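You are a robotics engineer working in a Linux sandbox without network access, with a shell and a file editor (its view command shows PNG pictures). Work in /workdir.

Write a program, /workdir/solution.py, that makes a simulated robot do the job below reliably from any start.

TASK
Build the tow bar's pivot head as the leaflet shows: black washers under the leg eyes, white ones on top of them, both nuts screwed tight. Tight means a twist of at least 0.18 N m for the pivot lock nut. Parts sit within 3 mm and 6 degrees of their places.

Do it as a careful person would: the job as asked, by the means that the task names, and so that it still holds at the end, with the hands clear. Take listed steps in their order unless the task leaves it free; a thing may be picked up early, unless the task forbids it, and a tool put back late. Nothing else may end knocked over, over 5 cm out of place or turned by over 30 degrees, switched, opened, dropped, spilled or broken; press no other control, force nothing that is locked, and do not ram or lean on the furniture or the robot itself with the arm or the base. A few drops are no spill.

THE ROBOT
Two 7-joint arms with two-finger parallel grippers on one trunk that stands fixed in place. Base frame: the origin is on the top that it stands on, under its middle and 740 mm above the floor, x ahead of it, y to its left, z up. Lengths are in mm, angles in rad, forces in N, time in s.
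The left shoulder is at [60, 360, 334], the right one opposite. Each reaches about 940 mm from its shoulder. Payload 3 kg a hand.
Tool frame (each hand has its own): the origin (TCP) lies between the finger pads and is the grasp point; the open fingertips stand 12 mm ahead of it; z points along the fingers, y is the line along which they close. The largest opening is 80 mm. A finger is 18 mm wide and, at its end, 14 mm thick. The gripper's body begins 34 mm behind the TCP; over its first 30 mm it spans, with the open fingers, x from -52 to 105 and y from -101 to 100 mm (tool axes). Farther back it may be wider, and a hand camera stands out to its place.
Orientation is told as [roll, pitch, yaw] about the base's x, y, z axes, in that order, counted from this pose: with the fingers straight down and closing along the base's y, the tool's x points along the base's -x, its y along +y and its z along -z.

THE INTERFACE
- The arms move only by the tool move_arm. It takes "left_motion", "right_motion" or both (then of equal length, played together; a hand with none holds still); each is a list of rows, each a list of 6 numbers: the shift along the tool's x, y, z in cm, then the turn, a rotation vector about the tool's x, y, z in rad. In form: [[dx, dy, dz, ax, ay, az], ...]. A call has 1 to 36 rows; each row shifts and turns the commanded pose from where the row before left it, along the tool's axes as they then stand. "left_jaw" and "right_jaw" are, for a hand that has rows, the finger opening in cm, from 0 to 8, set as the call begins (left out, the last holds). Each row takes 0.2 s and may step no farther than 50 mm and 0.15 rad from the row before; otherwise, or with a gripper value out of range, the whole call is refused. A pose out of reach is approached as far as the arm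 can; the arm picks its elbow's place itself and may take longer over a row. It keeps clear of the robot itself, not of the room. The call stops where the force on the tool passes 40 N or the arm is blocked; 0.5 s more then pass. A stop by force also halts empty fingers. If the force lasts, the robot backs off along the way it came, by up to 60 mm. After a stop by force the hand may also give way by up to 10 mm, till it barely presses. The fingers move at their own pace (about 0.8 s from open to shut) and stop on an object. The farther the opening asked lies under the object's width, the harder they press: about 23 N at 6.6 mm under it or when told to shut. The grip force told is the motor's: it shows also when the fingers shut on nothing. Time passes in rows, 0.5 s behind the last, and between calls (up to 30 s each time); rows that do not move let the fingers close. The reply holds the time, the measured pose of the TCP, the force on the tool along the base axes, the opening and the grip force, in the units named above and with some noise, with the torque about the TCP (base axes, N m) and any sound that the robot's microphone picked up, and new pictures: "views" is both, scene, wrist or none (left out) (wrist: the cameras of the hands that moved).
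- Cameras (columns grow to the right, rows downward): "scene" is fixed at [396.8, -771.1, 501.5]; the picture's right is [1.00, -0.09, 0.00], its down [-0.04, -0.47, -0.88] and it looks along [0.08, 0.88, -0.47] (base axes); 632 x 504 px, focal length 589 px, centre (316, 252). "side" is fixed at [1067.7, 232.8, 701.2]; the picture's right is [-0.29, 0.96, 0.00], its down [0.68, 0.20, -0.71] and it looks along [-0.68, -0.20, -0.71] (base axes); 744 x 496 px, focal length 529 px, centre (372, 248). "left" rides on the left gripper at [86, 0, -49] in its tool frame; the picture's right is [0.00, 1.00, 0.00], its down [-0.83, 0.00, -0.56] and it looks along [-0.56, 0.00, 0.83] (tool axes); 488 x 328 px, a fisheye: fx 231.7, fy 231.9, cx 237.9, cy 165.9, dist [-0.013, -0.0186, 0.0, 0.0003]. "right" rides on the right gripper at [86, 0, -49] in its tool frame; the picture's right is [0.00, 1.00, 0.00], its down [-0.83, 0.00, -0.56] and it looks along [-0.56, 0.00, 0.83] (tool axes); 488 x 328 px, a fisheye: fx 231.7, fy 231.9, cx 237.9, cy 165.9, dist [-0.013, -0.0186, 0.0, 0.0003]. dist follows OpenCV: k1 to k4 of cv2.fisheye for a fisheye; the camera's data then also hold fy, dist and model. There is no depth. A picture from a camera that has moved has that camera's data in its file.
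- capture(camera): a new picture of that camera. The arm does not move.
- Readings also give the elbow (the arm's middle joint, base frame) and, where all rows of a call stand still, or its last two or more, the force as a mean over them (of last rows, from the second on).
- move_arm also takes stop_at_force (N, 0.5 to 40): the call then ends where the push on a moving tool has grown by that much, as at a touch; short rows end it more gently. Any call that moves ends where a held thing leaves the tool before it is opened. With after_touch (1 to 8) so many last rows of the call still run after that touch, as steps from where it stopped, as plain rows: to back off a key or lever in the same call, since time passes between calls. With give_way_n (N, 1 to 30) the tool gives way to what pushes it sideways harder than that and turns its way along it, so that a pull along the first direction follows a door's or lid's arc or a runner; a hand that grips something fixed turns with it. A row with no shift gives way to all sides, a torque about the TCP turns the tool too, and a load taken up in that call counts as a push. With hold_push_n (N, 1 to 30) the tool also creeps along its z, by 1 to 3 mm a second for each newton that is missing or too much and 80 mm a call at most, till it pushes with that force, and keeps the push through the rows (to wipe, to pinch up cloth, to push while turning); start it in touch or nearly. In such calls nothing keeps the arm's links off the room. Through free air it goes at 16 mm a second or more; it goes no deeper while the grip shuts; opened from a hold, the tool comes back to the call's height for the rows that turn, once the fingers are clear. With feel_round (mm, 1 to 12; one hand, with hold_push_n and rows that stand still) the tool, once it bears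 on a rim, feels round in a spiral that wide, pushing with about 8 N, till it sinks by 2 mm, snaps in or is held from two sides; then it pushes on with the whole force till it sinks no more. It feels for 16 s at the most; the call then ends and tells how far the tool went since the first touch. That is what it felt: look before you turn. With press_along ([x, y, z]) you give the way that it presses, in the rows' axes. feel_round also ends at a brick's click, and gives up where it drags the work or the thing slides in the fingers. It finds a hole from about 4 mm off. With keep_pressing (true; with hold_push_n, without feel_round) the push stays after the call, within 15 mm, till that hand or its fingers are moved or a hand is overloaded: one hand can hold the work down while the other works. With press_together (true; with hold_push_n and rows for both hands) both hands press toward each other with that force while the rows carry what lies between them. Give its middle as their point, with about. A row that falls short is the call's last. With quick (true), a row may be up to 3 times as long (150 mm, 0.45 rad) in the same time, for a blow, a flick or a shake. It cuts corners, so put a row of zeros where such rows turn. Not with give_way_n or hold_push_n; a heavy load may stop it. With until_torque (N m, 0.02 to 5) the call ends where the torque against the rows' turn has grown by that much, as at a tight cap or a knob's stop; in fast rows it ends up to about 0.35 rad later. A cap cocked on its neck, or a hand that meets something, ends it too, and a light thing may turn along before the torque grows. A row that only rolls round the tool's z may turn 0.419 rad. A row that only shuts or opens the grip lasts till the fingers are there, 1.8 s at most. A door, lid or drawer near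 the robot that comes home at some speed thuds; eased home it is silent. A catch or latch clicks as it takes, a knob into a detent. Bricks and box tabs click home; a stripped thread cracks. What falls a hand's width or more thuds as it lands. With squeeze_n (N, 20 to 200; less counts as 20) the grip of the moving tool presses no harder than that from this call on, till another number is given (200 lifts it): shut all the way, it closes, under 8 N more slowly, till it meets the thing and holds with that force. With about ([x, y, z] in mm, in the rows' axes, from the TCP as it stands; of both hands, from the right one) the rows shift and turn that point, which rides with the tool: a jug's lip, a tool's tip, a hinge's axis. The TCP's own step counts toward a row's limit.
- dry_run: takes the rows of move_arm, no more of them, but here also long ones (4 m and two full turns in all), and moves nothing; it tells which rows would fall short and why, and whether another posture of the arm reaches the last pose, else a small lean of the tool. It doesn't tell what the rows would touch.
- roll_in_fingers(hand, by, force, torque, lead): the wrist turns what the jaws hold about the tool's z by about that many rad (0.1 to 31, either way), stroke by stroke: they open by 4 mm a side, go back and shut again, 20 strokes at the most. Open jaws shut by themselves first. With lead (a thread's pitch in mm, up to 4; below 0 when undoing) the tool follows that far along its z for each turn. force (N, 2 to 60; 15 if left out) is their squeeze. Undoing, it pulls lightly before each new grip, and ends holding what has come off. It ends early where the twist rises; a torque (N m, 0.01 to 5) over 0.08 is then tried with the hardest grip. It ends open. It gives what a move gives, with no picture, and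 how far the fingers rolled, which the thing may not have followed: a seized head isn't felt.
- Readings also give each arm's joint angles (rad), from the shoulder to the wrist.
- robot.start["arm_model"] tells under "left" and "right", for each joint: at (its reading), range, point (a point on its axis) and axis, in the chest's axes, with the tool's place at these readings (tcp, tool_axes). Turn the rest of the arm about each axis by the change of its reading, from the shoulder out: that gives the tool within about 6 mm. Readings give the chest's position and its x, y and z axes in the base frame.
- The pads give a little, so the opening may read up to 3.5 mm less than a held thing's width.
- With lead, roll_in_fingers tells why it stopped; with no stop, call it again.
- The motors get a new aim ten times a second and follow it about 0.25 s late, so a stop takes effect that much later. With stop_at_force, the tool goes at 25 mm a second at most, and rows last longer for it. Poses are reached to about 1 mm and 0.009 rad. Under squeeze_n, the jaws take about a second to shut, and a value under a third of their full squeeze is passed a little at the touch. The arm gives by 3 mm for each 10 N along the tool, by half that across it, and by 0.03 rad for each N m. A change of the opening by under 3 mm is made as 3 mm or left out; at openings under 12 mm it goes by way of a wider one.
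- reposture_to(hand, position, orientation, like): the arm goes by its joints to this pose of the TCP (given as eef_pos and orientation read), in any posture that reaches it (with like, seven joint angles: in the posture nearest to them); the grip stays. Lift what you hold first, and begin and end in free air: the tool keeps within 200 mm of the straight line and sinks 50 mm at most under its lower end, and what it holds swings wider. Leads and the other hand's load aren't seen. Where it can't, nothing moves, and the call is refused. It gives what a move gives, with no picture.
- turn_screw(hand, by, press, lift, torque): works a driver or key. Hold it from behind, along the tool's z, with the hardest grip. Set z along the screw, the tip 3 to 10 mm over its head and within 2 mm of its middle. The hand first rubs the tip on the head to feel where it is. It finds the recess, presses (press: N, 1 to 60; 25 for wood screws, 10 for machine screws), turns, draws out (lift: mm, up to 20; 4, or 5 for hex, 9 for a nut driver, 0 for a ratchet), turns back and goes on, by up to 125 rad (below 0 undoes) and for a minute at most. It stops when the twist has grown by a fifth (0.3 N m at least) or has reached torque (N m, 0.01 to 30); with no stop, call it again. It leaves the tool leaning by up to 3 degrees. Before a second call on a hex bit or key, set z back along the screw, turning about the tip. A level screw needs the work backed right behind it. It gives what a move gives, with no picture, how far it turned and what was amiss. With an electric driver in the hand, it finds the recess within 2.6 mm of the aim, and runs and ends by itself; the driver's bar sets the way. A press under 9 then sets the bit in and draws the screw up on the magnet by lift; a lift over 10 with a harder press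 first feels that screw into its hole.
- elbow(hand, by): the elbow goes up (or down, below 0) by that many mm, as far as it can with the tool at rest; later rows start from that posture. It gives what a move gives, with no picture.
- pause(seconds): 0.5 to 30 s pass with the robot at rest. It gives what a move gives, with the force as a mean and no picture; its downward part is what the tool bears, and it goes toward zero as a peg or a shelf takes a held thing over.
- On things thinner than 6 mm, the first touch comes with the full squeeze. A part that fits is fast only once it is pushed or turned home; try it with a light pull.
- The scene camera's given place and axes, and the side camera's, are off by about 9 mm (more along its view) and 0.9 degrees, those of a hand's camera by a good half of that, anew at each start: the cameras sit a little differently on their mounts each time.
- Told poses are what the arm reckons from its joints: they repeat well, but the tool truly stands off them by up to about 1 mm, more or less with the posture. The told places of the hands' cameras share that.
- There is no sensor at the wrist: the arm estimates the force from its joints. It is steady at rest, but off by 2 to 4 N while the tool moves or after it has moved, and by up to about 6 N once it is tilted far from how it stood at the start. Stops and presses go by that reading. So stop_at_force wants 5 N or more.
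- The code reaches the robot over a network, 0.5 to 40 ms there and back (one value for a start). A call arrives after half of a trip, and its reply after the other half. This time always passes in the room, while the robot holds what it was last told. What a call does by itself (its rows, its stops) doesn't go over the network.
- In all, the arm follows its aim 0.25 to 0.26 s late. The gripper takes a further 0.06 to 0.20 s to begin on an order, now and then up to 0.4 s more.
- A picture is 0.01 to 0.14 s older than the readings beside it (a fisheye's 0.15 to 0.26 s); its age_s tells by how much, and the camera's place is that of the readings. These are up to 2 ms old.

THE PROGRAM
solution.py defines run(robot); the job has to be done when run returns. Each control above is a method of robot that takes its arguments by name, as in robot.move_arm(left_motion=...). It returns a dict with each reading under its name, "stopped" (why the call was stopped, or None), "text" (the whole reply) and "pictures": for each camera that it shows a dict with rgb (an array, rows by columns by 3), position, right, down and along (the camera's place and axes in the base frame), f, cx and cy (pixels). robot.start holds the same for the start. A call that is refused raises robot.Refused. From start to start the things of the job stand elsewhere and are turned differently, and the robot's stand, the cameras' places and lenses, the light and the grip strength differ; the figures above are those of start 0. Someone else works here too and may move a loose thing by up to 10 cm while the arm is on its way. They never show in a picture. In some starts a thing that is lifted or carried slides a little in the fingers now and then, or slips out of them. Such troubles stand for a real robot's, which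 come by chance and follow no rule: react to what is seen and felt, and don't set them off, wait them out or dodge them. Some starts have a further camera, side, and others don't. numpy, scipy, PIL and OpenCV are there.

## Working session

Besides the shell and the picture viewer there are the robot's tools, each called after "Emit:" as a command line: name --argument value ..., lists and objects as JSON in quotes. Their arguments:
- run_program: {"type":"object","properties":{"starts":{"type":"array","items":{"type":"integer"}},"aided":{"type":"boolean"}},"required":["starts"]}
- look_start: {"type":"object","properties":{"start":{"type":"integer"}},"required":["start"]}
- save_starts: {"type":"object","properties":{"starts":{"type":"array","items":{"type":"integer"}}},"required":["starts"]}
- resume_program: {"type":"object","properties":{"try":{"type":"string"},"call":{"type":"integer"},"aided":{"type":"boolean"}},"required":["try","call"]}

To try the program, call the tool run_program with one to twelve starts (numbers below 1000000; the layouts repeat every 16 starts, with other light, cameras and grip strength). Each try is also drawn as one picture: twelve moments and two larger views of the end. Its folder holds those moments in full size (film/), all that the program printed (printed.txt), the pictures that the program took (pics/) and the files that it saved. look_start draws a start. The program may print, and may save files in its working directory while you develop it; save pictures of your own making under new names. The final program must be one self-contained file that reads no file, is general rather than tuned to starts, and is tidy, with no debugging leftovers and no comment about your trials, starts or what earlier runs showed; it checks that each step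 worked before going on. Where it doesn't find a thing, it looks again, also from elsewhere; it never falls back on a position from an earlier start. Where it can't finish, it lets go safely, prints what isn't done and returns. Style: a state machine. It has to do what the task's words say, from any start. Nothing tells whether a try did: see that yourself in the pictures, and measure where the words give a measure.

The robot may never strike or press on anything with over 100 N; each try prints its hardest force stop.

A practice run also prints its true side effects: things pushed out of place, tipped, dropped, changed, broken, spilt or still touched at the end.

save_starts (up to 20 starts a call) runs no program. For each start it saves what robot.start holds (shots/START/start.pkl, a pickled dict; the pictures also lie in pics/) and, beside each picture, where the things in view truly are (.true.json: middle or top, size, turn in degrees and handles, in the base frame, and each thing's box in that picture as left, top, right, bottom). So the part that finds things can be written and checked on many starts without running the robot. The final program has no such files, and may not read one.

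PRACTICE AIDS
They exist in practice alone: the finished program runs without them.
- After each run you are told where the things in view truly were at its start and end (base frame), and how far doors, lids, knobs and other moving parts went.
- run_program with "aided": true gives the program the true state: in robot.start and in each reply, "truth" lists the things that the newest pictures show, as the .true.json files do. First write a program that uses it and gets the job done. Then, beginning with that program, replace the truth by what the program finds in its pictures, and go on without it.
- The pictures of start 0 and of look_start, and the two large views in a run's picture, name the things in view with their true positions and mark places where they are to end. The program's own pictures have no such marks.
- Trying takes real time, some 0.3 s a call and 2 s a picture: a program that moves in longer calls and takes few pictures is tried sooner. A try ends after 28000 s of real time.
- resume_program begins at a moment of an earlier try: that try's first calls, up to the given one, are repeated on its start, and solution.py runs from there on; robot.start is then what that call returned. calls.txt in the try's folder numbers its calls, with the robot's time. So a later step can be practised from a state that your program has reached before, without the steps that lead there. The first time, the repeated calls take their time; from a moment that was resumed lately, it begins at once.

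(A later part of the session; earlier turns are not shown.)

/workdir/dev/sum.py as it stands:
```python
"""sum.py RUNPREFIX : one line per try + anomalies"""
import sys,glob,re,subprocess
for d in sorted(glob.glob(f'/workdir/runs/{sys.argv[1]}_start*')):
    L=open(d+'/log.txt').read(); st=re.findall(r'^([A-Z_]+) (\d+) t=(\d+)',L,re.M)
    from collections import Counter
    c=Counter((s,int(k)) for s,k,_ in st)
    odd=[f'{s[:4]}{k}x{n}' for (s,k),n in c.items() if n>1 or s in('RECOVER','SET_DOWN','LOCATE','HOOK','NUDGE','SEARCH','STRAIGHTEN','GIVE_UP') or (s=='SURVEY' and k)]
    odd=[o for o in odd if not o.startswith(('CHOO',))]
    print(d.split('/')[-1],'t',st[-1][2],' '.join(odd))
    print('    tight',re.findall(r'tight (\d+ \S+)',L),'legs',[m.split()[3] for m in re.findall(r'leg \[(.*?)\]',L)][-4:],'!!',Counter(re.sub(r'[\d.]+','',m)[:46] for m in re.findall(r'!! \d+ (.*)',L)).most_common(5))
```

Emit:
run_program --starts '[53,58,33,34,36,40]'

```text
start 53: the program ran to its end; ended at 901 s after 10710 calls; force stops 1, the hardest at 40 N; side effects: none; picture: runs/039_start53/film.png
truly, at the start (base frame, mm): tow bar yoke middle [350.0, -13.0, 37.0], turned 44.0 degrees; pivot bushing middle [103.0, -196.0, 20.0], turned 46.0 degrees; black thrust washer middle [262.0, -327.0, 15.0], turned 46.0 degrees; leg eye middle [579.0, 75.0, 16.0], turned 45.0 degrees; white thrust washer middle [207.0, -275.0, 15.0], turned 46.0 degrees; pivot bolt washer middle [458.0, -199.0, 2.0], turned -39.0 degrees; pivot bushing middle [185.0, -109.0, 20.0], turned 46.0 degrees; black thrust washer middle [324.0, -261.0, 15.0], turned 46.0 degrees; leg eye middle [633.0, 128.0, 16.0], turned 45.0 degrees; white thrust washer middle [269.0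, -210.0, 15.0], turned 46.0 degrees; pivot bolt washer middle [250.0, -153.0, 6.0], turned -17.0 degrees; leg bumper middle [144.0, -153.0, 18.0], turned 46.0 degrees; yoke top plate middle [534.0, 216.0, 17.0], turned 45.0 degrees; pivot lock nut middle [713.0, 141.0, 12.0], turned 45.0 degrees; pivot lock nut middle [660.0, 194.0, 12.0], turned 45.0 degrees; pivot leg tray middle [594.0, 156.0, 7.0], turned 45.0 degrees
truly, at the end (base frame, mm): tow bar yoke middle [362.0, 34.0, 37.0], turned 58.0 degrees; pivot bushing middle [443.0, 36.0, 28.0], turned 57.0 degrees; black thrust washer middle [260.0, -328.0, 15.0], turned 45.0 degrees; leg eye middle [579.0, 75.0, 16.0], turned 45.0 degrees; white thrust washer middle [207.0, -276.0, 15.0], turned 46.0 degrees; pivot bolt washer middle [458.0, -199.0, 2.0], turned -39.0 degrees; pivot bushing middle [394.0, -40.0, 28.0], turned 52.0 degrees; black thrust washer middle [443.0, 37.0, 14.0], turned 27.0 degrees; leg eye middle [633.0, 128.0, 16.0], turned 45.0 degrees; white thrust washer middle [265.0, -216.0, 15.0], turned 40.0 degrees; pivot bolt washer middle [250.0, -154.0, 6.0], turned -17.0 degrees; leg bumper middle [418.0, -2.0, 26.0], turned 103.0 degrees; yoke top plate middle [534.0, 216.0, 17.0], turned 45.0 degrees; pivot lock nut middle [713.0, 141.0, 12.0], turned 45.0 degrees; pivot lock nut middle [660.0, 194.0, 12.0], turned 45.0 degrees; pivot washer tray middle [224.0, -229.0, 7.0], turned 47.0 degrees
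Stopped: found no bare spot for the black thrust washer. Not done: black thrust washer, leg eye, leg eye, white thrust washer, white thrust washer, top plate, bolt washer, bolt washer, lock nut, lock nut

start 58: the program ran to its end; ended at 2270 s after 1726 calls; force stops 3, the hardest at 40 N; side effects: none; picture: runs/039_start58/film.png
truly, at the start (base frame, mm): tow bar yoke middle [350.0, -18.0, 37.0], turned 43.0 degrees; pivot bushing middle [116.0, -194.0, 20.0], turned 38.0 degrees; black thrust washer middle [254.0, -346.0, 15.0], turned 38.0 degrees; leg eye middle [579.0, 75.0, 16.0], turned 45.0 degrees; white thrust washer middle [208.0, -287.0, 15.0], turned 38.0 degrees; pivot bolt washer middle [216.0, -352.0, 6.0], turned -171.0 degrees; pivot bushing middle [211.0, -120.0, 20.0], turned 38.0 degrees; black thrust washer middle [325.0, -291.0, 15.0], turned 38.0 degrees; leg eye middle [632.0, 128.0, 16.0], turned 45.0 degrees; white thrust washer middle [279.0, -232.0, 15.0], turned 38.0 degrees; pivot bolt washer middle [207.0, 35.0, 2.0], turned -114.0 degrees; leg bumper middle [163.0, -157.0, 18.0], turned 38.0 degrees; yoke top plate middle [534.0, 216.0, 17.0], turned 45.0 degrees; pivot lock nut middle [713.0, 141.0, 12.0], turned 45.0 degrees; pivot lock nut middle [660.0, 194.0, 12.0], turned 45.0 degrees; pivot leg tray middle [594.0, 156.0, 7.0], turned 45.0 degrees
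truly, at the end (base frame, mm): tow bar yoke middle [347.0, -13.0, 37.0], turned 46.0 degrees; pivot bushing middle [427.0, -26.0, 27.0], turned -3.0 degrees; black thrust washer middle [363.0, -92.0, 14.0], turned -87.0 degrees; leg eye middle [458.0, -41.0, 27.0], turned 64.0 degrees; white thrust washer middle [428.0, -26.0, 41.0], turned -10.0 degrees; pivot bolt washer middle [363.0, -92.0, 53.0], turned 30.0 degrees; pivot bushing middle [363.0, -92.0, 28.0], turned -178.0 degrees; black thrust washer middle [428.0, -26.0, 14.0], turned -14.0 degrees; leg eye middle [447.0, -136.0, 19.0], turned -52.0 degrees; white thrust washer middle [398.0, -151.0, 2.0], turned -94.0 degrees; pivot bolt washer middle [427.0, -26.0, 52.0], turned 117.0 degrees; leg bumper middle [395.0, -59.0, 26.0], turned 180.0 degrees; yoke top plate middle [395.0, -59.0, 47.0], turned 46.0 degrees; pivot lock nut middle [427.0, -26.0, 62.0], turned -7.0 degrees; pivot lock nut middle [618.0, 143.0, 16.0], turned 52.0 degrees; pivot head leaflet middle [172.0, 223.0, 133.0], turned 40.0 degrees
SKIPPED 6 not found
SKIPPED 8 not found
Stopped: not found. Not done: lock nut

start 33: the program ran to its end; ended at 607 s after 414 calls; force stops 1, the hardest at 40 N; side effects: none; picture: runs/039_start33/film.png
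truly, at the start (base frame, mm): tow bar yoke middle [392.0, 6.0, 37.0], turned 42.0 degrees; pivot bushing middle [113.0, -125.0, 20.0], turned 42.0 degrees; black thrust washer middle [263.0, -266.0, 15.0], turned 42.0 degrees; leg eye middle [614.0, 110.0, 16.0], turned 45.0 degrees; white thrust washer middle [212.0, -211.0, 15.0], turned 42.0 degrees; pivot bolt washer middle [90.0, -173.0, 10.0], turned -5.0 degrees; pivot bushing middle [202.0, -44.0, 20.0], turned 42.0 degrees; black thrust washer middle [329.0, -205.0, 15.0], turned 42.0 degrees; leg eye middle [668.0, 164.0, 16.0], turned 45.0 degrees; white thrust washer middle [279.0, -150.0, 15.0], turned 42.0 degrees; pivot bolt washer middle [492.0, -138.0, 2.0], turned -130.0 degrees; leg bumper middle [158.0, -84.0, 18.0], turned 42.0 degrees; yoke top plate middle [569.0, 251.0, 17.0], turned 45.0 degrees; pivot lock nut middle [749.0, 176.0, 12.0], turned 45.0 degrees; pivot lock nut middle [696.0, 229.0, 12.0], turned 45.0 degrees; brown bullet plug middle [546.0, 443.0, 7.0], turned -135.0 degrees
truly, at the end (base frame, mm): tow bar yoke middle [391.0, 6.0, 37.0], turned 42.0 degrees; pivot bushing middle [470.0, -14.0, 28.0], turned -5.0 degrees; black thrust washer middle [263.0, -266.0, 15.0], turned 42.0 degrees; leg eye middle [614.0, 110.0, 16.0], turned 45.0 degrees; white thrust washer middle [212.0, -211.0, 15.0], turned 42.0 degrees; pivot bolt washer middle [90.0, -173.0, 10.0], turned -5.0 degrees; pivot bushing middle [579.0, -22.0, 12.0], turned -11.0 degrees; black thrust washer middle [329.0, -205.0, 15.0], turned 42.0 degrees; leg eye middle [668.0, 164.0, 16.0], turned 45.0 degrees; white thrust washer middle [279.0, -150.0, 15.0], turned 42.0 degrees; pivot bolt washer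 middle [492.0, -138.0, 2.0], turned -130.0 degrees; leg bumper middle [436.0, -44.0, 26.0], turned 126.0 degrees; yoke top plate middle [569.0, 251.0, 17.0], turned 45.0 degrees; pivot lock nut middle [749.0, 176.0, 12.0], turned 45.0 degrees; pivot lock nut middle [696.0, 229.0, 12.0], turned 45.0 degrees; pivot leg tray middle [629.0, 191.0, 7.0], turned 45.0 degrees
Stopped: could not lay the fallen bushing down. Not done: bushing, black thrust washer, black thrust washer, leg eye, leg eye, white thrust washer, white thrust washer, top plate, bolt washer, bolt washer, lock nut, lock nut

start 34: the program ran to its end; ended at 1446 s after 942 calls; force stops 0; side effects: none; picture: runs/039_start34/film.png
truly, at the start (base frame, mm): tow bar yoke middle [411.0, 9.0, 37.0], turned 47.0 degrees; pivot bushing middle [149.0, -166.0, 20.0], turned 45.0 degrees; black thrust washer middle [305.0, -300.0, 15.0], turned 45.0 degrees; leg eye middle [614.0, 110.0, 16.0], turned 45.0 degrees; white thrust washer middle [252.0, -247.0, 15.0], turned 45.0 degrees; pivot bolt washer middle [380.0, -301.0, 10.0], turned -160.0 degrees; pivot bushing middle [234.0, -81.0, 20.0], turned 45.0 degrees; black thrust washer middle [369.0, -236.0, 15.0], turned 45.0 degrees; leg eye middle [668.0, 164.0, 16.0], turned 45.0 degrees; white thrust washer middle [316.0, -183.0, 15.0], turned 45.0 degrees; pivot bolt washer middle [465.0, -145.0, 2.0], turned -162.0 degrees; leg bumper middle [192.0, -123.0, 18.0], turned 45.0 degrees; yoke top plate middle [569.0, 251.0, 17.0], turned 45.0 degrees; pivot lock nut middle [749.0, 176.0, 12.0], turned 45.0 degrees; pivot lock nut middle [696.0, 229.0, 12.0], turned 45.0 degrees; pivot leg tray middle [629.0, 191.0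, 7.0], turned 45.0 degrees
truly, at the end (base frame, mm): tow bar yoke middle [409.0, 8.0, 37.0], turned 46.0 degrees; pivot bushing middle [489.0, -5.0, 28.0], turned -27.0 degrees; black thrust washer middle [488.0, -5.0, 14.0], turned 2.0 degrees; leg eye middle [519.0, -20.0, 26.0], turned 63.0 degrees; white thrust washer middle [489.0, -5.0, 43.0], turned -29.0 degrees; pivot bolt washer middle [377.0, -307.0, 9.0], turned -151.0 degrees; pivot bushing middle [425.0, -71.0, 28.0], turned -30.0 degrees; black thrust washer middle [424.0, -70.0, 14.0], turned -160.0 degrees; leg eye middle [442.0, -101.0, 26.0], turned -150.0 degrees; white thrust washer middle [432.0, 81.0, 2.0], turned 71.0 degrees; pivot bolt washer middle [439.0, 146.0, 2.0], turned -115.0 degrees; leg bumper middle [456.0, -38.0, 26.0], turned -35.0 degrees; yoke top plate middle [569.0, 251.0, 17.0], turned 45.0 degrees; pivot lock nut middle [749.0, 176.0, 12.0], turned 45.0 degrees; pivot lock nut middle [696.0, 229.0, 12.0], turned 45.0 degrees; pivot leg tray middle [629.0, 191.0, 7.0], turned 45.0 degrees
Stopped: found no bare spot for the white thrust washer. Not done: white thrust washer, top plate, bolt washer, bolt washer, lock nut, lock nut

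start 36: the program ran to its end; ended at 2334 s after 1582 calls; force stops 1, the hardest at 40 N; side effects: none; picture: runs/039_start36/film.png
truly, at the start (base frame, mm): tow bar yoke middle [406.0, 15.0, 37.0], turned 45.0 degrees; pivot bushing middle [137.0, -159.0, 20.0], turned 46.0 degrees; black thrust washer middle [295.0, -290.0, 15.0], turned 46.0 degrees; leg eye middle [614.0, 110.0, 16.0], turned 45.0 degrees; white thrust washer middle [241.0, -238.0, 15.0], turned 46.0 degrees; pivot bolt washer middle [587.0, -78.0, 2.0], turned -159.0 degrees; pivot bushing middle [220.0, -73.0, 20.0], turned 46.0 degrees; black thrust washer middle [357.0, -225.0, 15.0], turned 46.0 degrees; leg eye middle [668.0, 164.0, 16.0], turned 45.0 degrees; white thrust washer middle [303.0, -173.0, 15.0], turned 46.0 degrees; pivot bolt washer middle [360.0, -107.0, 2.0], turned 167.0 degrees; leg bumper middle [178.0, -116.0, 18.0], turned 46.0 degrees; yoke top plate middle [569.0, 251.0, 17.0], turned 45.0 degrees; pivot lock nut middle [749.0, 176.0, 12.0], turned 45.0 degrees; pivot lock nut middle [696.0, 229.0, 12.0], turned 45.0 degrees; pivot leg tray middle [629.0, 191.0, 7.0], turned 45.0 degrees
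truly, at the end (base frame, mm): tow bar yoke middle [412.0, 32.0, 37.0], turned 51.0 degrees; pivot bushing middle [492.0, 26.0, 27.0], turned 9.0 degrees; black thrust washer middle [493.0, 26.0, 14.0], turned 114.0 degrees; leg eye middle [453.0, -74.0, 26.0], turned 32.0 degrees; white thrust washer middle [441.0, 9.0, 27.0], turned -56.0 degrees; pivot bolt washer middle [493.0, 26.0, 52.0], turned 97.0 degrees; pivot bushing middle [435.0, -45.0, 28.0], turned -28.0 degrees; black thrust washer middle [435.0, -45.0, 14.0], turned -169.0 degrees; leg eye middle [525.0, 14.0, 27.0], turned 69.0 degrees; white thrust washer middle [493.0, 27.0, 41.0], turned -22.0 degrees; pivot bolt washer middle [435.0, -46.0, 53.0], turned 176.0 degrees; leg bumper middle [464.0, -10.0, 26.0], turned 114.0 degrees; yoke top plate middle [464.0, -9.0, 47.0], turned 51.0 degrees; pivot lock nut middle [493.0, 26.0, 62.0], turned -2.0 degrees; pivot lock nut middle [523.0, 57.0, 12.0], turned -43.0 degrees; pivot head leaflet middle [218.0, 271.0, 133.0], turned 47.0 degrees
SKIPPED 4 not found
SKIPPED 8 not found
Stopped: not found. Not done: lock nut

start 40: the program ran to its end; ended at 1949 s after 1266 calls; force stops 1, the hardest at 40 N; side effects: none; picture: runs/039_start40/film.png
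truly, at the start (base frame, mm): tow bar yoke middle [389.0, 14.0, 37.0], turned 48.0 degrees; pivot bushing middle [135.0, -142.0, 20.0], turned 45.0 degrees; black thrust washer middle [290.0, -278.0, 15.0], turned 45.0 degrees; leg eye middle [614.0, 110.0, 16.0], turned 45.0 degrees; white thrust washer middle [237.0, -224.0, 15.0], turned 45.0 degrees; pivot bolt washer middle [47.0, -156.0, 2.0], turned -36.0 degrees; pivot bushing middle [221.0, -58.0, 20.0], turned 45.0 degrees; black thrust washer middle [354.0, -214.0, 15.0], turned 45.0 degrees; leg eye middle [668.0, 164.0, 16.0], turned 45.0 degrees; white thrust washer middle [301.0, -161.0, 15.0], turned 45.0 degrees; pivot bolt washer middle [235.0, 86.0, 2.0], turned 166.0 degrees; leg bumper middle [178.0, -100.0, 18.0], turned 45.0 degrees; yoke top plate middle [569.0, 251.0, 17.0], turned 45.0 degrees; pivot lock nut middle [749.0, 176.0, 12.0], turned 45.0 degrees; pivot lock nut middle [696.0, 229.0, 12.0], turned 45.0 degrees; pivot leg tray middle [629.0, 191.0, 7.0], turned 45.0 degrees
truly, at the end (base frame, mm): tow bar yoke middle [402.0, 47.0, 37.0], turned 56.0 degrees; pivot bushing middle [483.0, 47.0, 28.0], turned -76.0 degrees; black thrust washer middle [483.0, 47.0, 14.0], turned 113.0 degrees; leg eye middle [516.0, 36.0, 27.0], turned 72.0 degrees; white thrust washer middle [431.0, -29.0, 41.0], turned 139.0 degrees; pivot bolt washer middle [483.0, 47.0, 52.0], turned -44.0 degrees; pivot bushing middle [431.0, -29.0, 28.0], turned 39.0 degrees; black thrust washer middle [431.0, -29.0, 14.0], turned 31.0 degrees; leg eye middle [451.0, -57.0, 27.0], turned -144.0 degrees; white thrust washer middle [483.0, 46.0, 41.0], turned -140.0 degrees; pivot bolt washer middle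 [483.0, 47.0, 55.0], turned -105.0 degrees; leg bumper middle [457.0, 9.0, 26.0], turned -141.0 degrees; yoke top plate middle [457.0, 9.0, 47.0], turned 55.0 degrees; pivot lock nut middle [445.0, 25.0, 59.0], turned 152.0 degrees; pivot lock nut middle [483.0, 47.0, 65.0], turned 172.0 degrees; pivot leg tray middle [629.0, 191.0, 7.0], turned 45.0 degrees
SKIPPED 11 not found
Stopped: could not fit the lock nut. Not done: lock nut, lock nut
```

```bash
cd /workdir; python3 dev/sum.py 039 | grep -v tight | sed -E 's/ (RECO|SEAR)[0-9]+x1//g; s/ (INSP|GRAS|CARR)[0-9]+x[23]\b//g'
```

```text
039_start33 t 600 SET_0x1 INSP2x13 GRAS2x12 NUDG2x1 SET_2x11 GIVE2x1
039_start34 t 1434 INSP0x11 GRAS0x11 SEAR0x2 NUDG0x1 SET_0x1 INSP1x4 INSP2x6 GRAS2x6 RECO2x2 RELE2x2 VERI2x4 SEAR2x2 SET_2x4 CARR3x7 INSE3x6 INSP4x9 GRAS4x9 RECO4x3 SEAR4x4 NUDG4x1 SET_4x1 SET_5x1 VERI7x2 STRA7x1 SET_8x1 GIVE8x1
039_start36 t 2330 INSP0x21 GRAS0x19 RECO0x71 NUDG0x4 SET_0x2 INSP2x7 GRAS2x6 NUDG2x1 SEAR2x2 SURV2x1 SET_2x3 RELE3x2 VERI3x4 LOCA3x1 INSP4x27 SURV4x3 GIVE4x1 INSP6x4 SURV6x1 VERI7x2 STRA7x1 INSP8x17 SURV8x3 GIVE8x1 RECO12x2 SEAR12x2 SURV13x3 INSP13x23 GIVE13x1
039_start40 t 1943 SET_2x1 RELE3x2 VERI3x4 LOCA3x1 SURV4x1 INSP6x5 GRAS6x5 VERI6x2 STRA6x1 INSP8x9 GRAS8x9 RECO8x3 SEAR8x4 NUDG8x1 SET_8x1 RELE10x2 VERI10x4 STRA10x1 INSP11x42 SURV11x3 GIVE11x1 INSP12x4 GRAS12x6 CARR12x12 RECO12x5 SEAR12x3 INSE12x9 RELE12x2 VERI12x2 SET_12x1 GIVE12x1
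039_start53 t 604 SET_0x1 INSP1x4 INSP2x7 GRAS2x5 RELE2x2 VERI2x4 SET_2x2 SURV2x1 SET_3x1 LOCA3x1 SET_4x1 GIVE4x1
039_start58 t 2266 SET_0x1 INSP2x9 GRAS2x7 SEAR2x2 NUDG2x1 SET_2x4 SURV2x1 GRAS4x4 SET_4x2 RELE4x2 VERI4x4 INSP6x24 GRAS6x6 SURV6x3 GIVE6x1 INSP7x4 GRAS7x4 RECO7x2 SEAR7x2 SET_7x1 VERI7x2 STRA7x1 SURV8x3 INSP8x19 NUDG8x2 GIVE8x1 INSE9x2 RECO12x2 SEAR12x2 INSP13x23 SURV13x3 SET_13x2 GIVE13x1
```

```bash
cd /workdir; python3 dev/lg.py 039_start53 3 4 | cut -c1-900 | grep -v '^$' | head -8; echo; python3 dev/lg.py 039_start40 3 3 | cut -c1-900; python3 dev/lg.py 039_start36 3 3 | cut -c1-900
```

```text
CHO3#308|[(0.64,324,-263)]|[323 -263 13]1.54p90|ab [323 -263 22] -30 0  0.73 p91|dn -0.5F|gr 43.90 [0 1 -9 29]|!! 321 move_arm the force on the tool passed its limit at 40 N (the readings are from after the stop)|DROP black thrust washer [410 -68 84] REC|[410 -69 84] 0 SEA| p93
CHO3#331|[(0.54,442,-70)]|[443 -70]1.67p95|ab [444 -72 12] -45 -45  0.96 p96|dn 3.4T|gr 43.60 [8 0 -13 45 0 -45] SET|spot [387 123] [9 11 4 13 1 6 1 1 1 4 0 12 1 14 6 18 13 19 14 16 6 12 3 3]|set down [387 123] [390 125 15] 30 -44.98 True
CHO3#353|[(1.1,387,123)]|[387 122 -1]1.56p99|ab [387 122 9] -105 0  0.81 p100|dn 3.4T|gr 45.10 [0 0 -13 105]|ih [0 0 0 0 0 -1] 0.68|y 0.05 p101 LOC|located [418 -3 0 58] 0.89 p103|ih [0] 0.73|y 0.79 p104|lo 28.89F|y 0.94 p106|seated [1 1 0 0 -1 1] 0.96 True
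CHO4#384|[(0.48,262,-328)]|[262 -328 12]1.58p108|ab [261 -328 22] -30 0  0.67 p109|dn 0.5F|gr 43.90 [0 0 -10 30] SET
GIV4#10707|key left hand out of reach,approached as far as the arm can row 5 (row 5: the arm would meet the other arm; short by 12.0 mm and 0.0 rad)|!! 10710 left hand out of reach,approached as far as the arm can: row 5 (row 5: the arm would meet the other arm; short by 12.0 mm and 0.0 rad) [261 -328 84] [91 70 480]|SHORT [-1 0 -116] 0.01 {}


CHO3#184|[(0.5,355,-213)]|[357 -213 11]1.35~[356 -213 13 0 -1 2]1.47p49|ab [356 -213 22] -30 0  0.62 p50|dn 0.1F|gr 43.90 [0 0 -9 30]|DROP black thrust washer [470 5 100] REC|[470 5 100] 0|y 0.08 p52 LOC|located [448 7 0 56] 0.87 p54|y 0.85 p56|seated [0 0 -1] 0.51 False|caught? [0 0 24 0 6 1] 0.56|y 0.91 p58|seated [0 0 -1] 0.57 False|caught? [-1 0 26] 0.65 SEA| p60
CHO3#228|[(0.49,291,-276)]|[291 -277 12]1.67p62|ab [291 -276 22] -195 0  0.72 p63|dn 0.8F|gr 45.10 [0 0 -10 -165]|ih [0 0 0 0 -3] 0.70|y 0.90 p64|lo 32.16F|y 0.95 p66|seated [1 1 0 0 -1 1] 0.91 True

CHO3#601|[(0.67,357,-226)]|[357 -226 12]1.60p163|ab [357 -226 22] -60 0  0.65 p164|dn -0.4F|gr 44.10 [0 0 -9 60]|DROP black thrust washer [486 -2 100] REC|[486 -2 100] 0|y 0.11 p166 LOC|located [463 -11 0 51] 0.93 p168|y 0.80 p170|seated [0] 0.56 False|caught? [0 0 26 0 3] 0.61|y 0.80 p172|seated [0 0 -1] 0.57 False|caught? [0 0 2 0 -3 4] 0.53 SEA| p174
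CHO3#642|[(0.65,295,-291)]|[294 -291 12]1.71p176|ab [295 -291 22] -195 0  0.68 p177|dn 0.6F|gr 45.10 [0 0 -10 -165]|ih [1 1 0 0 0 -1] 0.70|y 0.93 p178|lo 32.45F|y 0.86 p180|seated [1 0 0 0 -1] 0.90 True
```

```bash
cd /workdir; ls; ls runs | tail -20; wc -l src/*.py solution.py; ls dev
```

```text
dev
pics
runs
shots
solution.py
src
start0
tmp
034_start38
034_start44
035_start38
035_start44
036_start38
037_start54
038_start49
038_start50
038_start51
038_start53
038_start55
038_start58
038_start60
038_start70
039_start33
039_start34
039_start36
039_start40
039_start53
039_start58
   599 src/a_vision.py
   251 src/b_arm.py
   822 src/c_job.py
  1785 solution.py
  3457 total
build.py
data.py
debug.py
drops.py
e1.py
e10.py
e11.py
e12.py
e13.py
e14.py
e15.py
e2.py
e3.py
e4.py
e5.py
e6.py
e7.py
e8.py
e9.py
ed.py
fit0.py
g1.py
geo.py
hook.py
lg.py
mlib.py
mont.py
off.py
plan.py
pv.py
res.py
sum.py
t_hook.py
v0.py
x1.py
x2.py
x3.py
x4.py
xlib.py
```

```bash
cd /workdir; cat src/b_arm.py
```

```text
# ---------------------------------------------------------------------------------------------
# Moving
# ---------------------------------------------------------------------------------------------

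FINGERS_DOWN = np.diag([-1.0, 1.0, -1.0])
TIP = 12.5                           # the fingertips' lead on the TCP
LENS = np.array([-86.0, 0.0, 49.0])  # the camera, in the hand's frame
SHOULDER, OTHER_SHOULDER, MAST = (60, 360), (60, -360), (0, 0)
REACH = 790.0
STILL = [0.0] * 6
PARKED = (0.45, -0.2, -2.02, 1.7, 0.0, 1.4, 0.0)  # joints of the idle arm, turned off the bench


@dataclass(frozen=True)
class Pose:
    """A pose of the hand, whose x points away from its camera. A lean below 0 lifts the camera."""
    p: np.ndarray
    yaw: float
    lean: float = 0.0

    @cached_property
    def axes(self):
        return Rotation.from_euler("ZY", [self.yaw, -self.lean], degrees=True).as_matrix()

    def moved(self, shift):
        return replace(self, p=self.p + shift)

    def at(self, z):
        return self.moved((z - self.p[2]) * UP)

    def back(self, distance):
        return self.moved(distance * self.axes[:, 2])


def between(path, step, turn):
    """Poses along a path, after its first one, no more than step and turn apart."""
    for a, b in zip(path, path[1:]):
        shift, yaw, lean = b.p - a.p, b.yaw - a.yaw, b.lean - a.lean
        count = int(np.ceil(max(np.linalg.norm(shift) / step, np.hypot(yaw, lean) / turn)))
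        for t in np.arange(1, count + 1) / max(count, 1):
            yield Pose(a.p + t * shift, a.yaw + t * yaw, a.lean + t * lean)


def view(target, yaw, height, angle, aside=0):
    """The pose whose camera stands height above the target and sees it angle off the vertical."""
    camera = target + height * (UP - np.tan(np.radians(angle)) * heading(yaw))
    return Pose(camera - Pose(camera, yaw + aside).axes @ LENS, yaw + aside)


def easy_yaw(point):
    """The yaw in the middle of the wrist's range when the hand is over this point."""
    return bearing(point[:2] - SHOULDER) - 45


def wound(pose):
    """The same pose, its yaw counted as the wrist has to turn to it."""
    middle = easy_yaw(pose.p)
    return replace(pose, yaw=middle + wrap(pose.yaw - middle))


def within_reach(pose):
    return apart(pose.p, SHOULDER) < REACH and abs(pose.yaw - easy_yaw(pose.p)) < 152 + 0.7 * abs(pose.lean)


def grazes_mast(pose):
    """Whether the forearm would have to swing round the mast."""
    line = np.linspace(SHOULDER, pose.p[:2], 30)
    return bool(np.linalg.norm(line - MAST, axis=1).min() < 100)


class Arm:
    """The left arm, which does all the work."""

    def __init__(self, robot):
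        self.robot, self.reply = robot, robot.start
        self.take_stock()

    @property
    def p(self):
        return np.array(self.reply["left_eef_pos"], float)

    @property
    def axes(self):
        return Rotation.from_euler("xyz", self.reply["left_orientation"]).as_matrix()

    @property
    def width(self):
        return self.reply["left_gripper_width"]

    @property
    def shot(self):
        return self.reply["pictures"]["left"]

    def take_stock(self):
        """Counts further rows from where the hand is, as the robot does after a stop."""
        yaw = bearing(self.axes[:, 1]) - 90
        lean = float(np.degrees(np.arcsin(-self.axes[:, 2] @ heading(yaw))))
        self.pose, self.aimed_axes = wound(Pose(self.p, yaw, lean)), self.axes

    def take_place(self):
        """Counts further rows from the measured position, which takes out what it is off by."""
        self.pose = replace(self.pose, p=self.p)

    def rows(self, path, step, turn):
        rows, p, tool = [], self.pose.p, self.aimed_axes @ FINGERS_DOWN
        for pose in between([self.pose, *path], step, turn):
            then = pose.axes @ FINGERS_DOWN
            turning = Rotation.from_matrix(tool.T @ then).as_rotvec()
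            rows.append(np.append((pose.p - p) @ tool / 10, turning).tolist())
            p, tool = pose.p, then
        return rows

    def can_go(self, path):
        rows = self.rows(path, 250, 45)
        return not rows or "fall short" not in self.robot.dry_run(left_motion=rows)["text"]

    def play(self, rows, look=False, **controls):
        """Sends rows in as many calls as it takes; tells whether they all ran."""
        while rows:
            part, rows = rows[:36], rows[36:]
            views = "wrist" if look and not rows else "none"
            self.reply = self.robot.move_arm(left_motion=part, views=views, **controls)
            if self.reply["stopped"]:
                return False
        return True

    def move(self, *path, step=40, turn=7.5, look=False, **controls):
        """Goes along the path and tells whether it got to the end."""
        rows = self.rows(path, step, turn)
        if rows:
            self.pose, self.aimed_axes = path[-1], path[-1].axes
        ran = self.play(rows + [STILL] * (1 + look), look, **controls)
        twist = Rotation.from_matrix(self.axes.T @ self.aimed_axes).magnitude()
        arrived = ran and twist < 0.04 and np.linalg.norm(self.p - self.pose.p) < 5
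        if not ran and "stop_at_force" in controls and twist < 0.02:
            self.take_place()
        elif not arrived:
            if ran: note("SHORT", self.p - self.pose.p, twist, controls)  #D
            self.take_stock()
        return arrived

    def home_in(self, pose):
        """Goes to a pose close by, in as many goes as it takes to get right onto it."""
        for _ in range(4):
            self.take_place()
            if not self.move(pose, step=8):
                return False
            if apart(self.p, pose.p) < 0.35 and abs(self.p[2] - pose.p[2]) < 0.7:
                break
        return True

    def lower(self, distance, along=UP, step=1.5):
        """Goes down gently, by that distance or till it touches; tells whether it touched."""
        self.move(self.pose.moved(-distance * along), step=step, stop_at_force=6)
        return bool(self.reply["stopped"])

    def set_jaws(self, opening, gently=False):
        if not self.play([STILL] * 5, left_jaw=opening / 10, squeeze_n=20 if gently else 200):
            self.take_stock()

    def feel_for_hole(self, radius):
        down = -UP @ self.aimed_axes @ FINGERS_DOWN
        self.play([STILL] * 3, hold_push_n=8, feel_round=radius, press_along=down.tolist())
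        self.take_stock()

    def roll(self, angle, lead=0.0, **controls):
        """Turns clockwise about the TCP, sinking by the lead for each turn; tells how far."""
        yaw = self.pose.yaw
        end = replace(self.pose.moved(-lead * angle / 360 * UP), yaw=yaw - angle)
        self.move(end, turn=22, **controls)
        return yaw - self.pose.yaw

    def twist(self):
        """The torque against turning clockwise, as a mean of several readings."""
        readings = []
        for _ in range(8):
            self.play([STILL])
            readings.append(self.reply["left_torque"][2])
        return float(np.mean(readings))

    def park_other(self):
        model = self.robot.start["arm_model"]["right"]
        p, tool = np.array(model["tcp"], float), np.array(model["tool_axes"]).T
        for joint in reversed(range(7)):
            turn = Rotation.from_rotvec(np.array(model["axis"][joint])
                                        * (PARKED[joint] - model["at"][joint])).as_matrix()
            p, tool = model["point"][joint] + turn @ (p - model["point"][joint]), turn @ tool
        self.reply = self.robot.reposture_to(
            hand="right", position=(p + self.robot.start["chest position"]).tolist(),
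            orientation=Rotation.from_matrix(tool @ FINGERS_DOWN).as_euler("xyz").tolist(),
            like=list(PARKED))


# ---------------------------------------------------------------------------------------------
# Keeping clear
# ---------------------------------------------------------------------------------------------

HAND_BOXES = [[(-32, -101, 34), (32, 101, 120)],    # body
              [(0, -30, 45), (52, 30, 120)],        # box on its front
              [(-105, -22, 34), (0, 22, 90)],       # camera
              [(-62, -62, 120), (62, 62, 300)]]     # wrist


def hand_boxes(opening):
    """The hand as boxes in its own frame, each given by two corners."""
    half = opening / 2
    finger = np.array([[(-9, half, -TIP), (9, half + 14, 5)], [(-11, half, 5), (11, half + 28, 34)]])
    return np.vstack([HAND_BOXES, finger, np.sort(finger * (1, -1, 1), axis=1)])


def spaced(low, high, step=10):
    return np.linspace(low, high, int(np.ceil((high - low) / step)) + 1)


HAND_POINTS = np.vstack([grid(*(spaced(a, b, 12) for a, b in zip(*box))) for box in HAND_BOXES[:3]])


def hand_at(pose):
    """Points that fill the hand's body."""
    return pose.p + HAND_POINTS @ pose.axes.T


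def column(middle, radius, low, high):
    return np.vstack([circle(radius, z, x=middle[0], y=middle[1])[:, :3] for z in spaced(low, high, 20)])


def leaflet_points(foot, back, half):
    across, up = np.cross(back, UP), 0.45 * back + 0.89 * UP
    return foot + grid(spaced(-half, half, 20), spaced(0, 320, 20)) @ [across, up]


ROBOT_POINTS = np.vstack([column(MAST, 60, 0, 140), column(MAST, 25, 140, 400),
                          column(OTHER_SHOULDER, 58, 0, 400)])
BOLTS = [column((x, 0), 8, 33, BOLT_TOP) for x in (-BOLT_X, BOLT_X)]
TUBE = grid(spaced(-25, 25), spaced(49, 165), [15, DECK])
YOKE_BODIES = [np.array([(*corner, z) for corner in YOKE_PLATE for z in (0, 12)]), TUBE, *BOLTS]
YOKE_POINTS = np.vstack([grid(spaced(-78, 78), spaced(-32, 22), [5]), TUBE, *BOLTS])


def above_tips(pose, points):
    """The points that stand higher than what the fingertips may come down on."""
    return points[points[:, 2] > pose.p[2] - TIP + 5]


def clearance(pose, boxes, points):
    """The least distance between boxes that ride with the hand and points of the room."""
    local = (points - pose.p) @ pose.axes
    gaps = np.maximum(np.maximum(boxes[:, :1] - local, local - boxes[:, 1:]), 0)
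    return float(np.sqrt((gaps ** 2).sum(axis=-1).min()))
```

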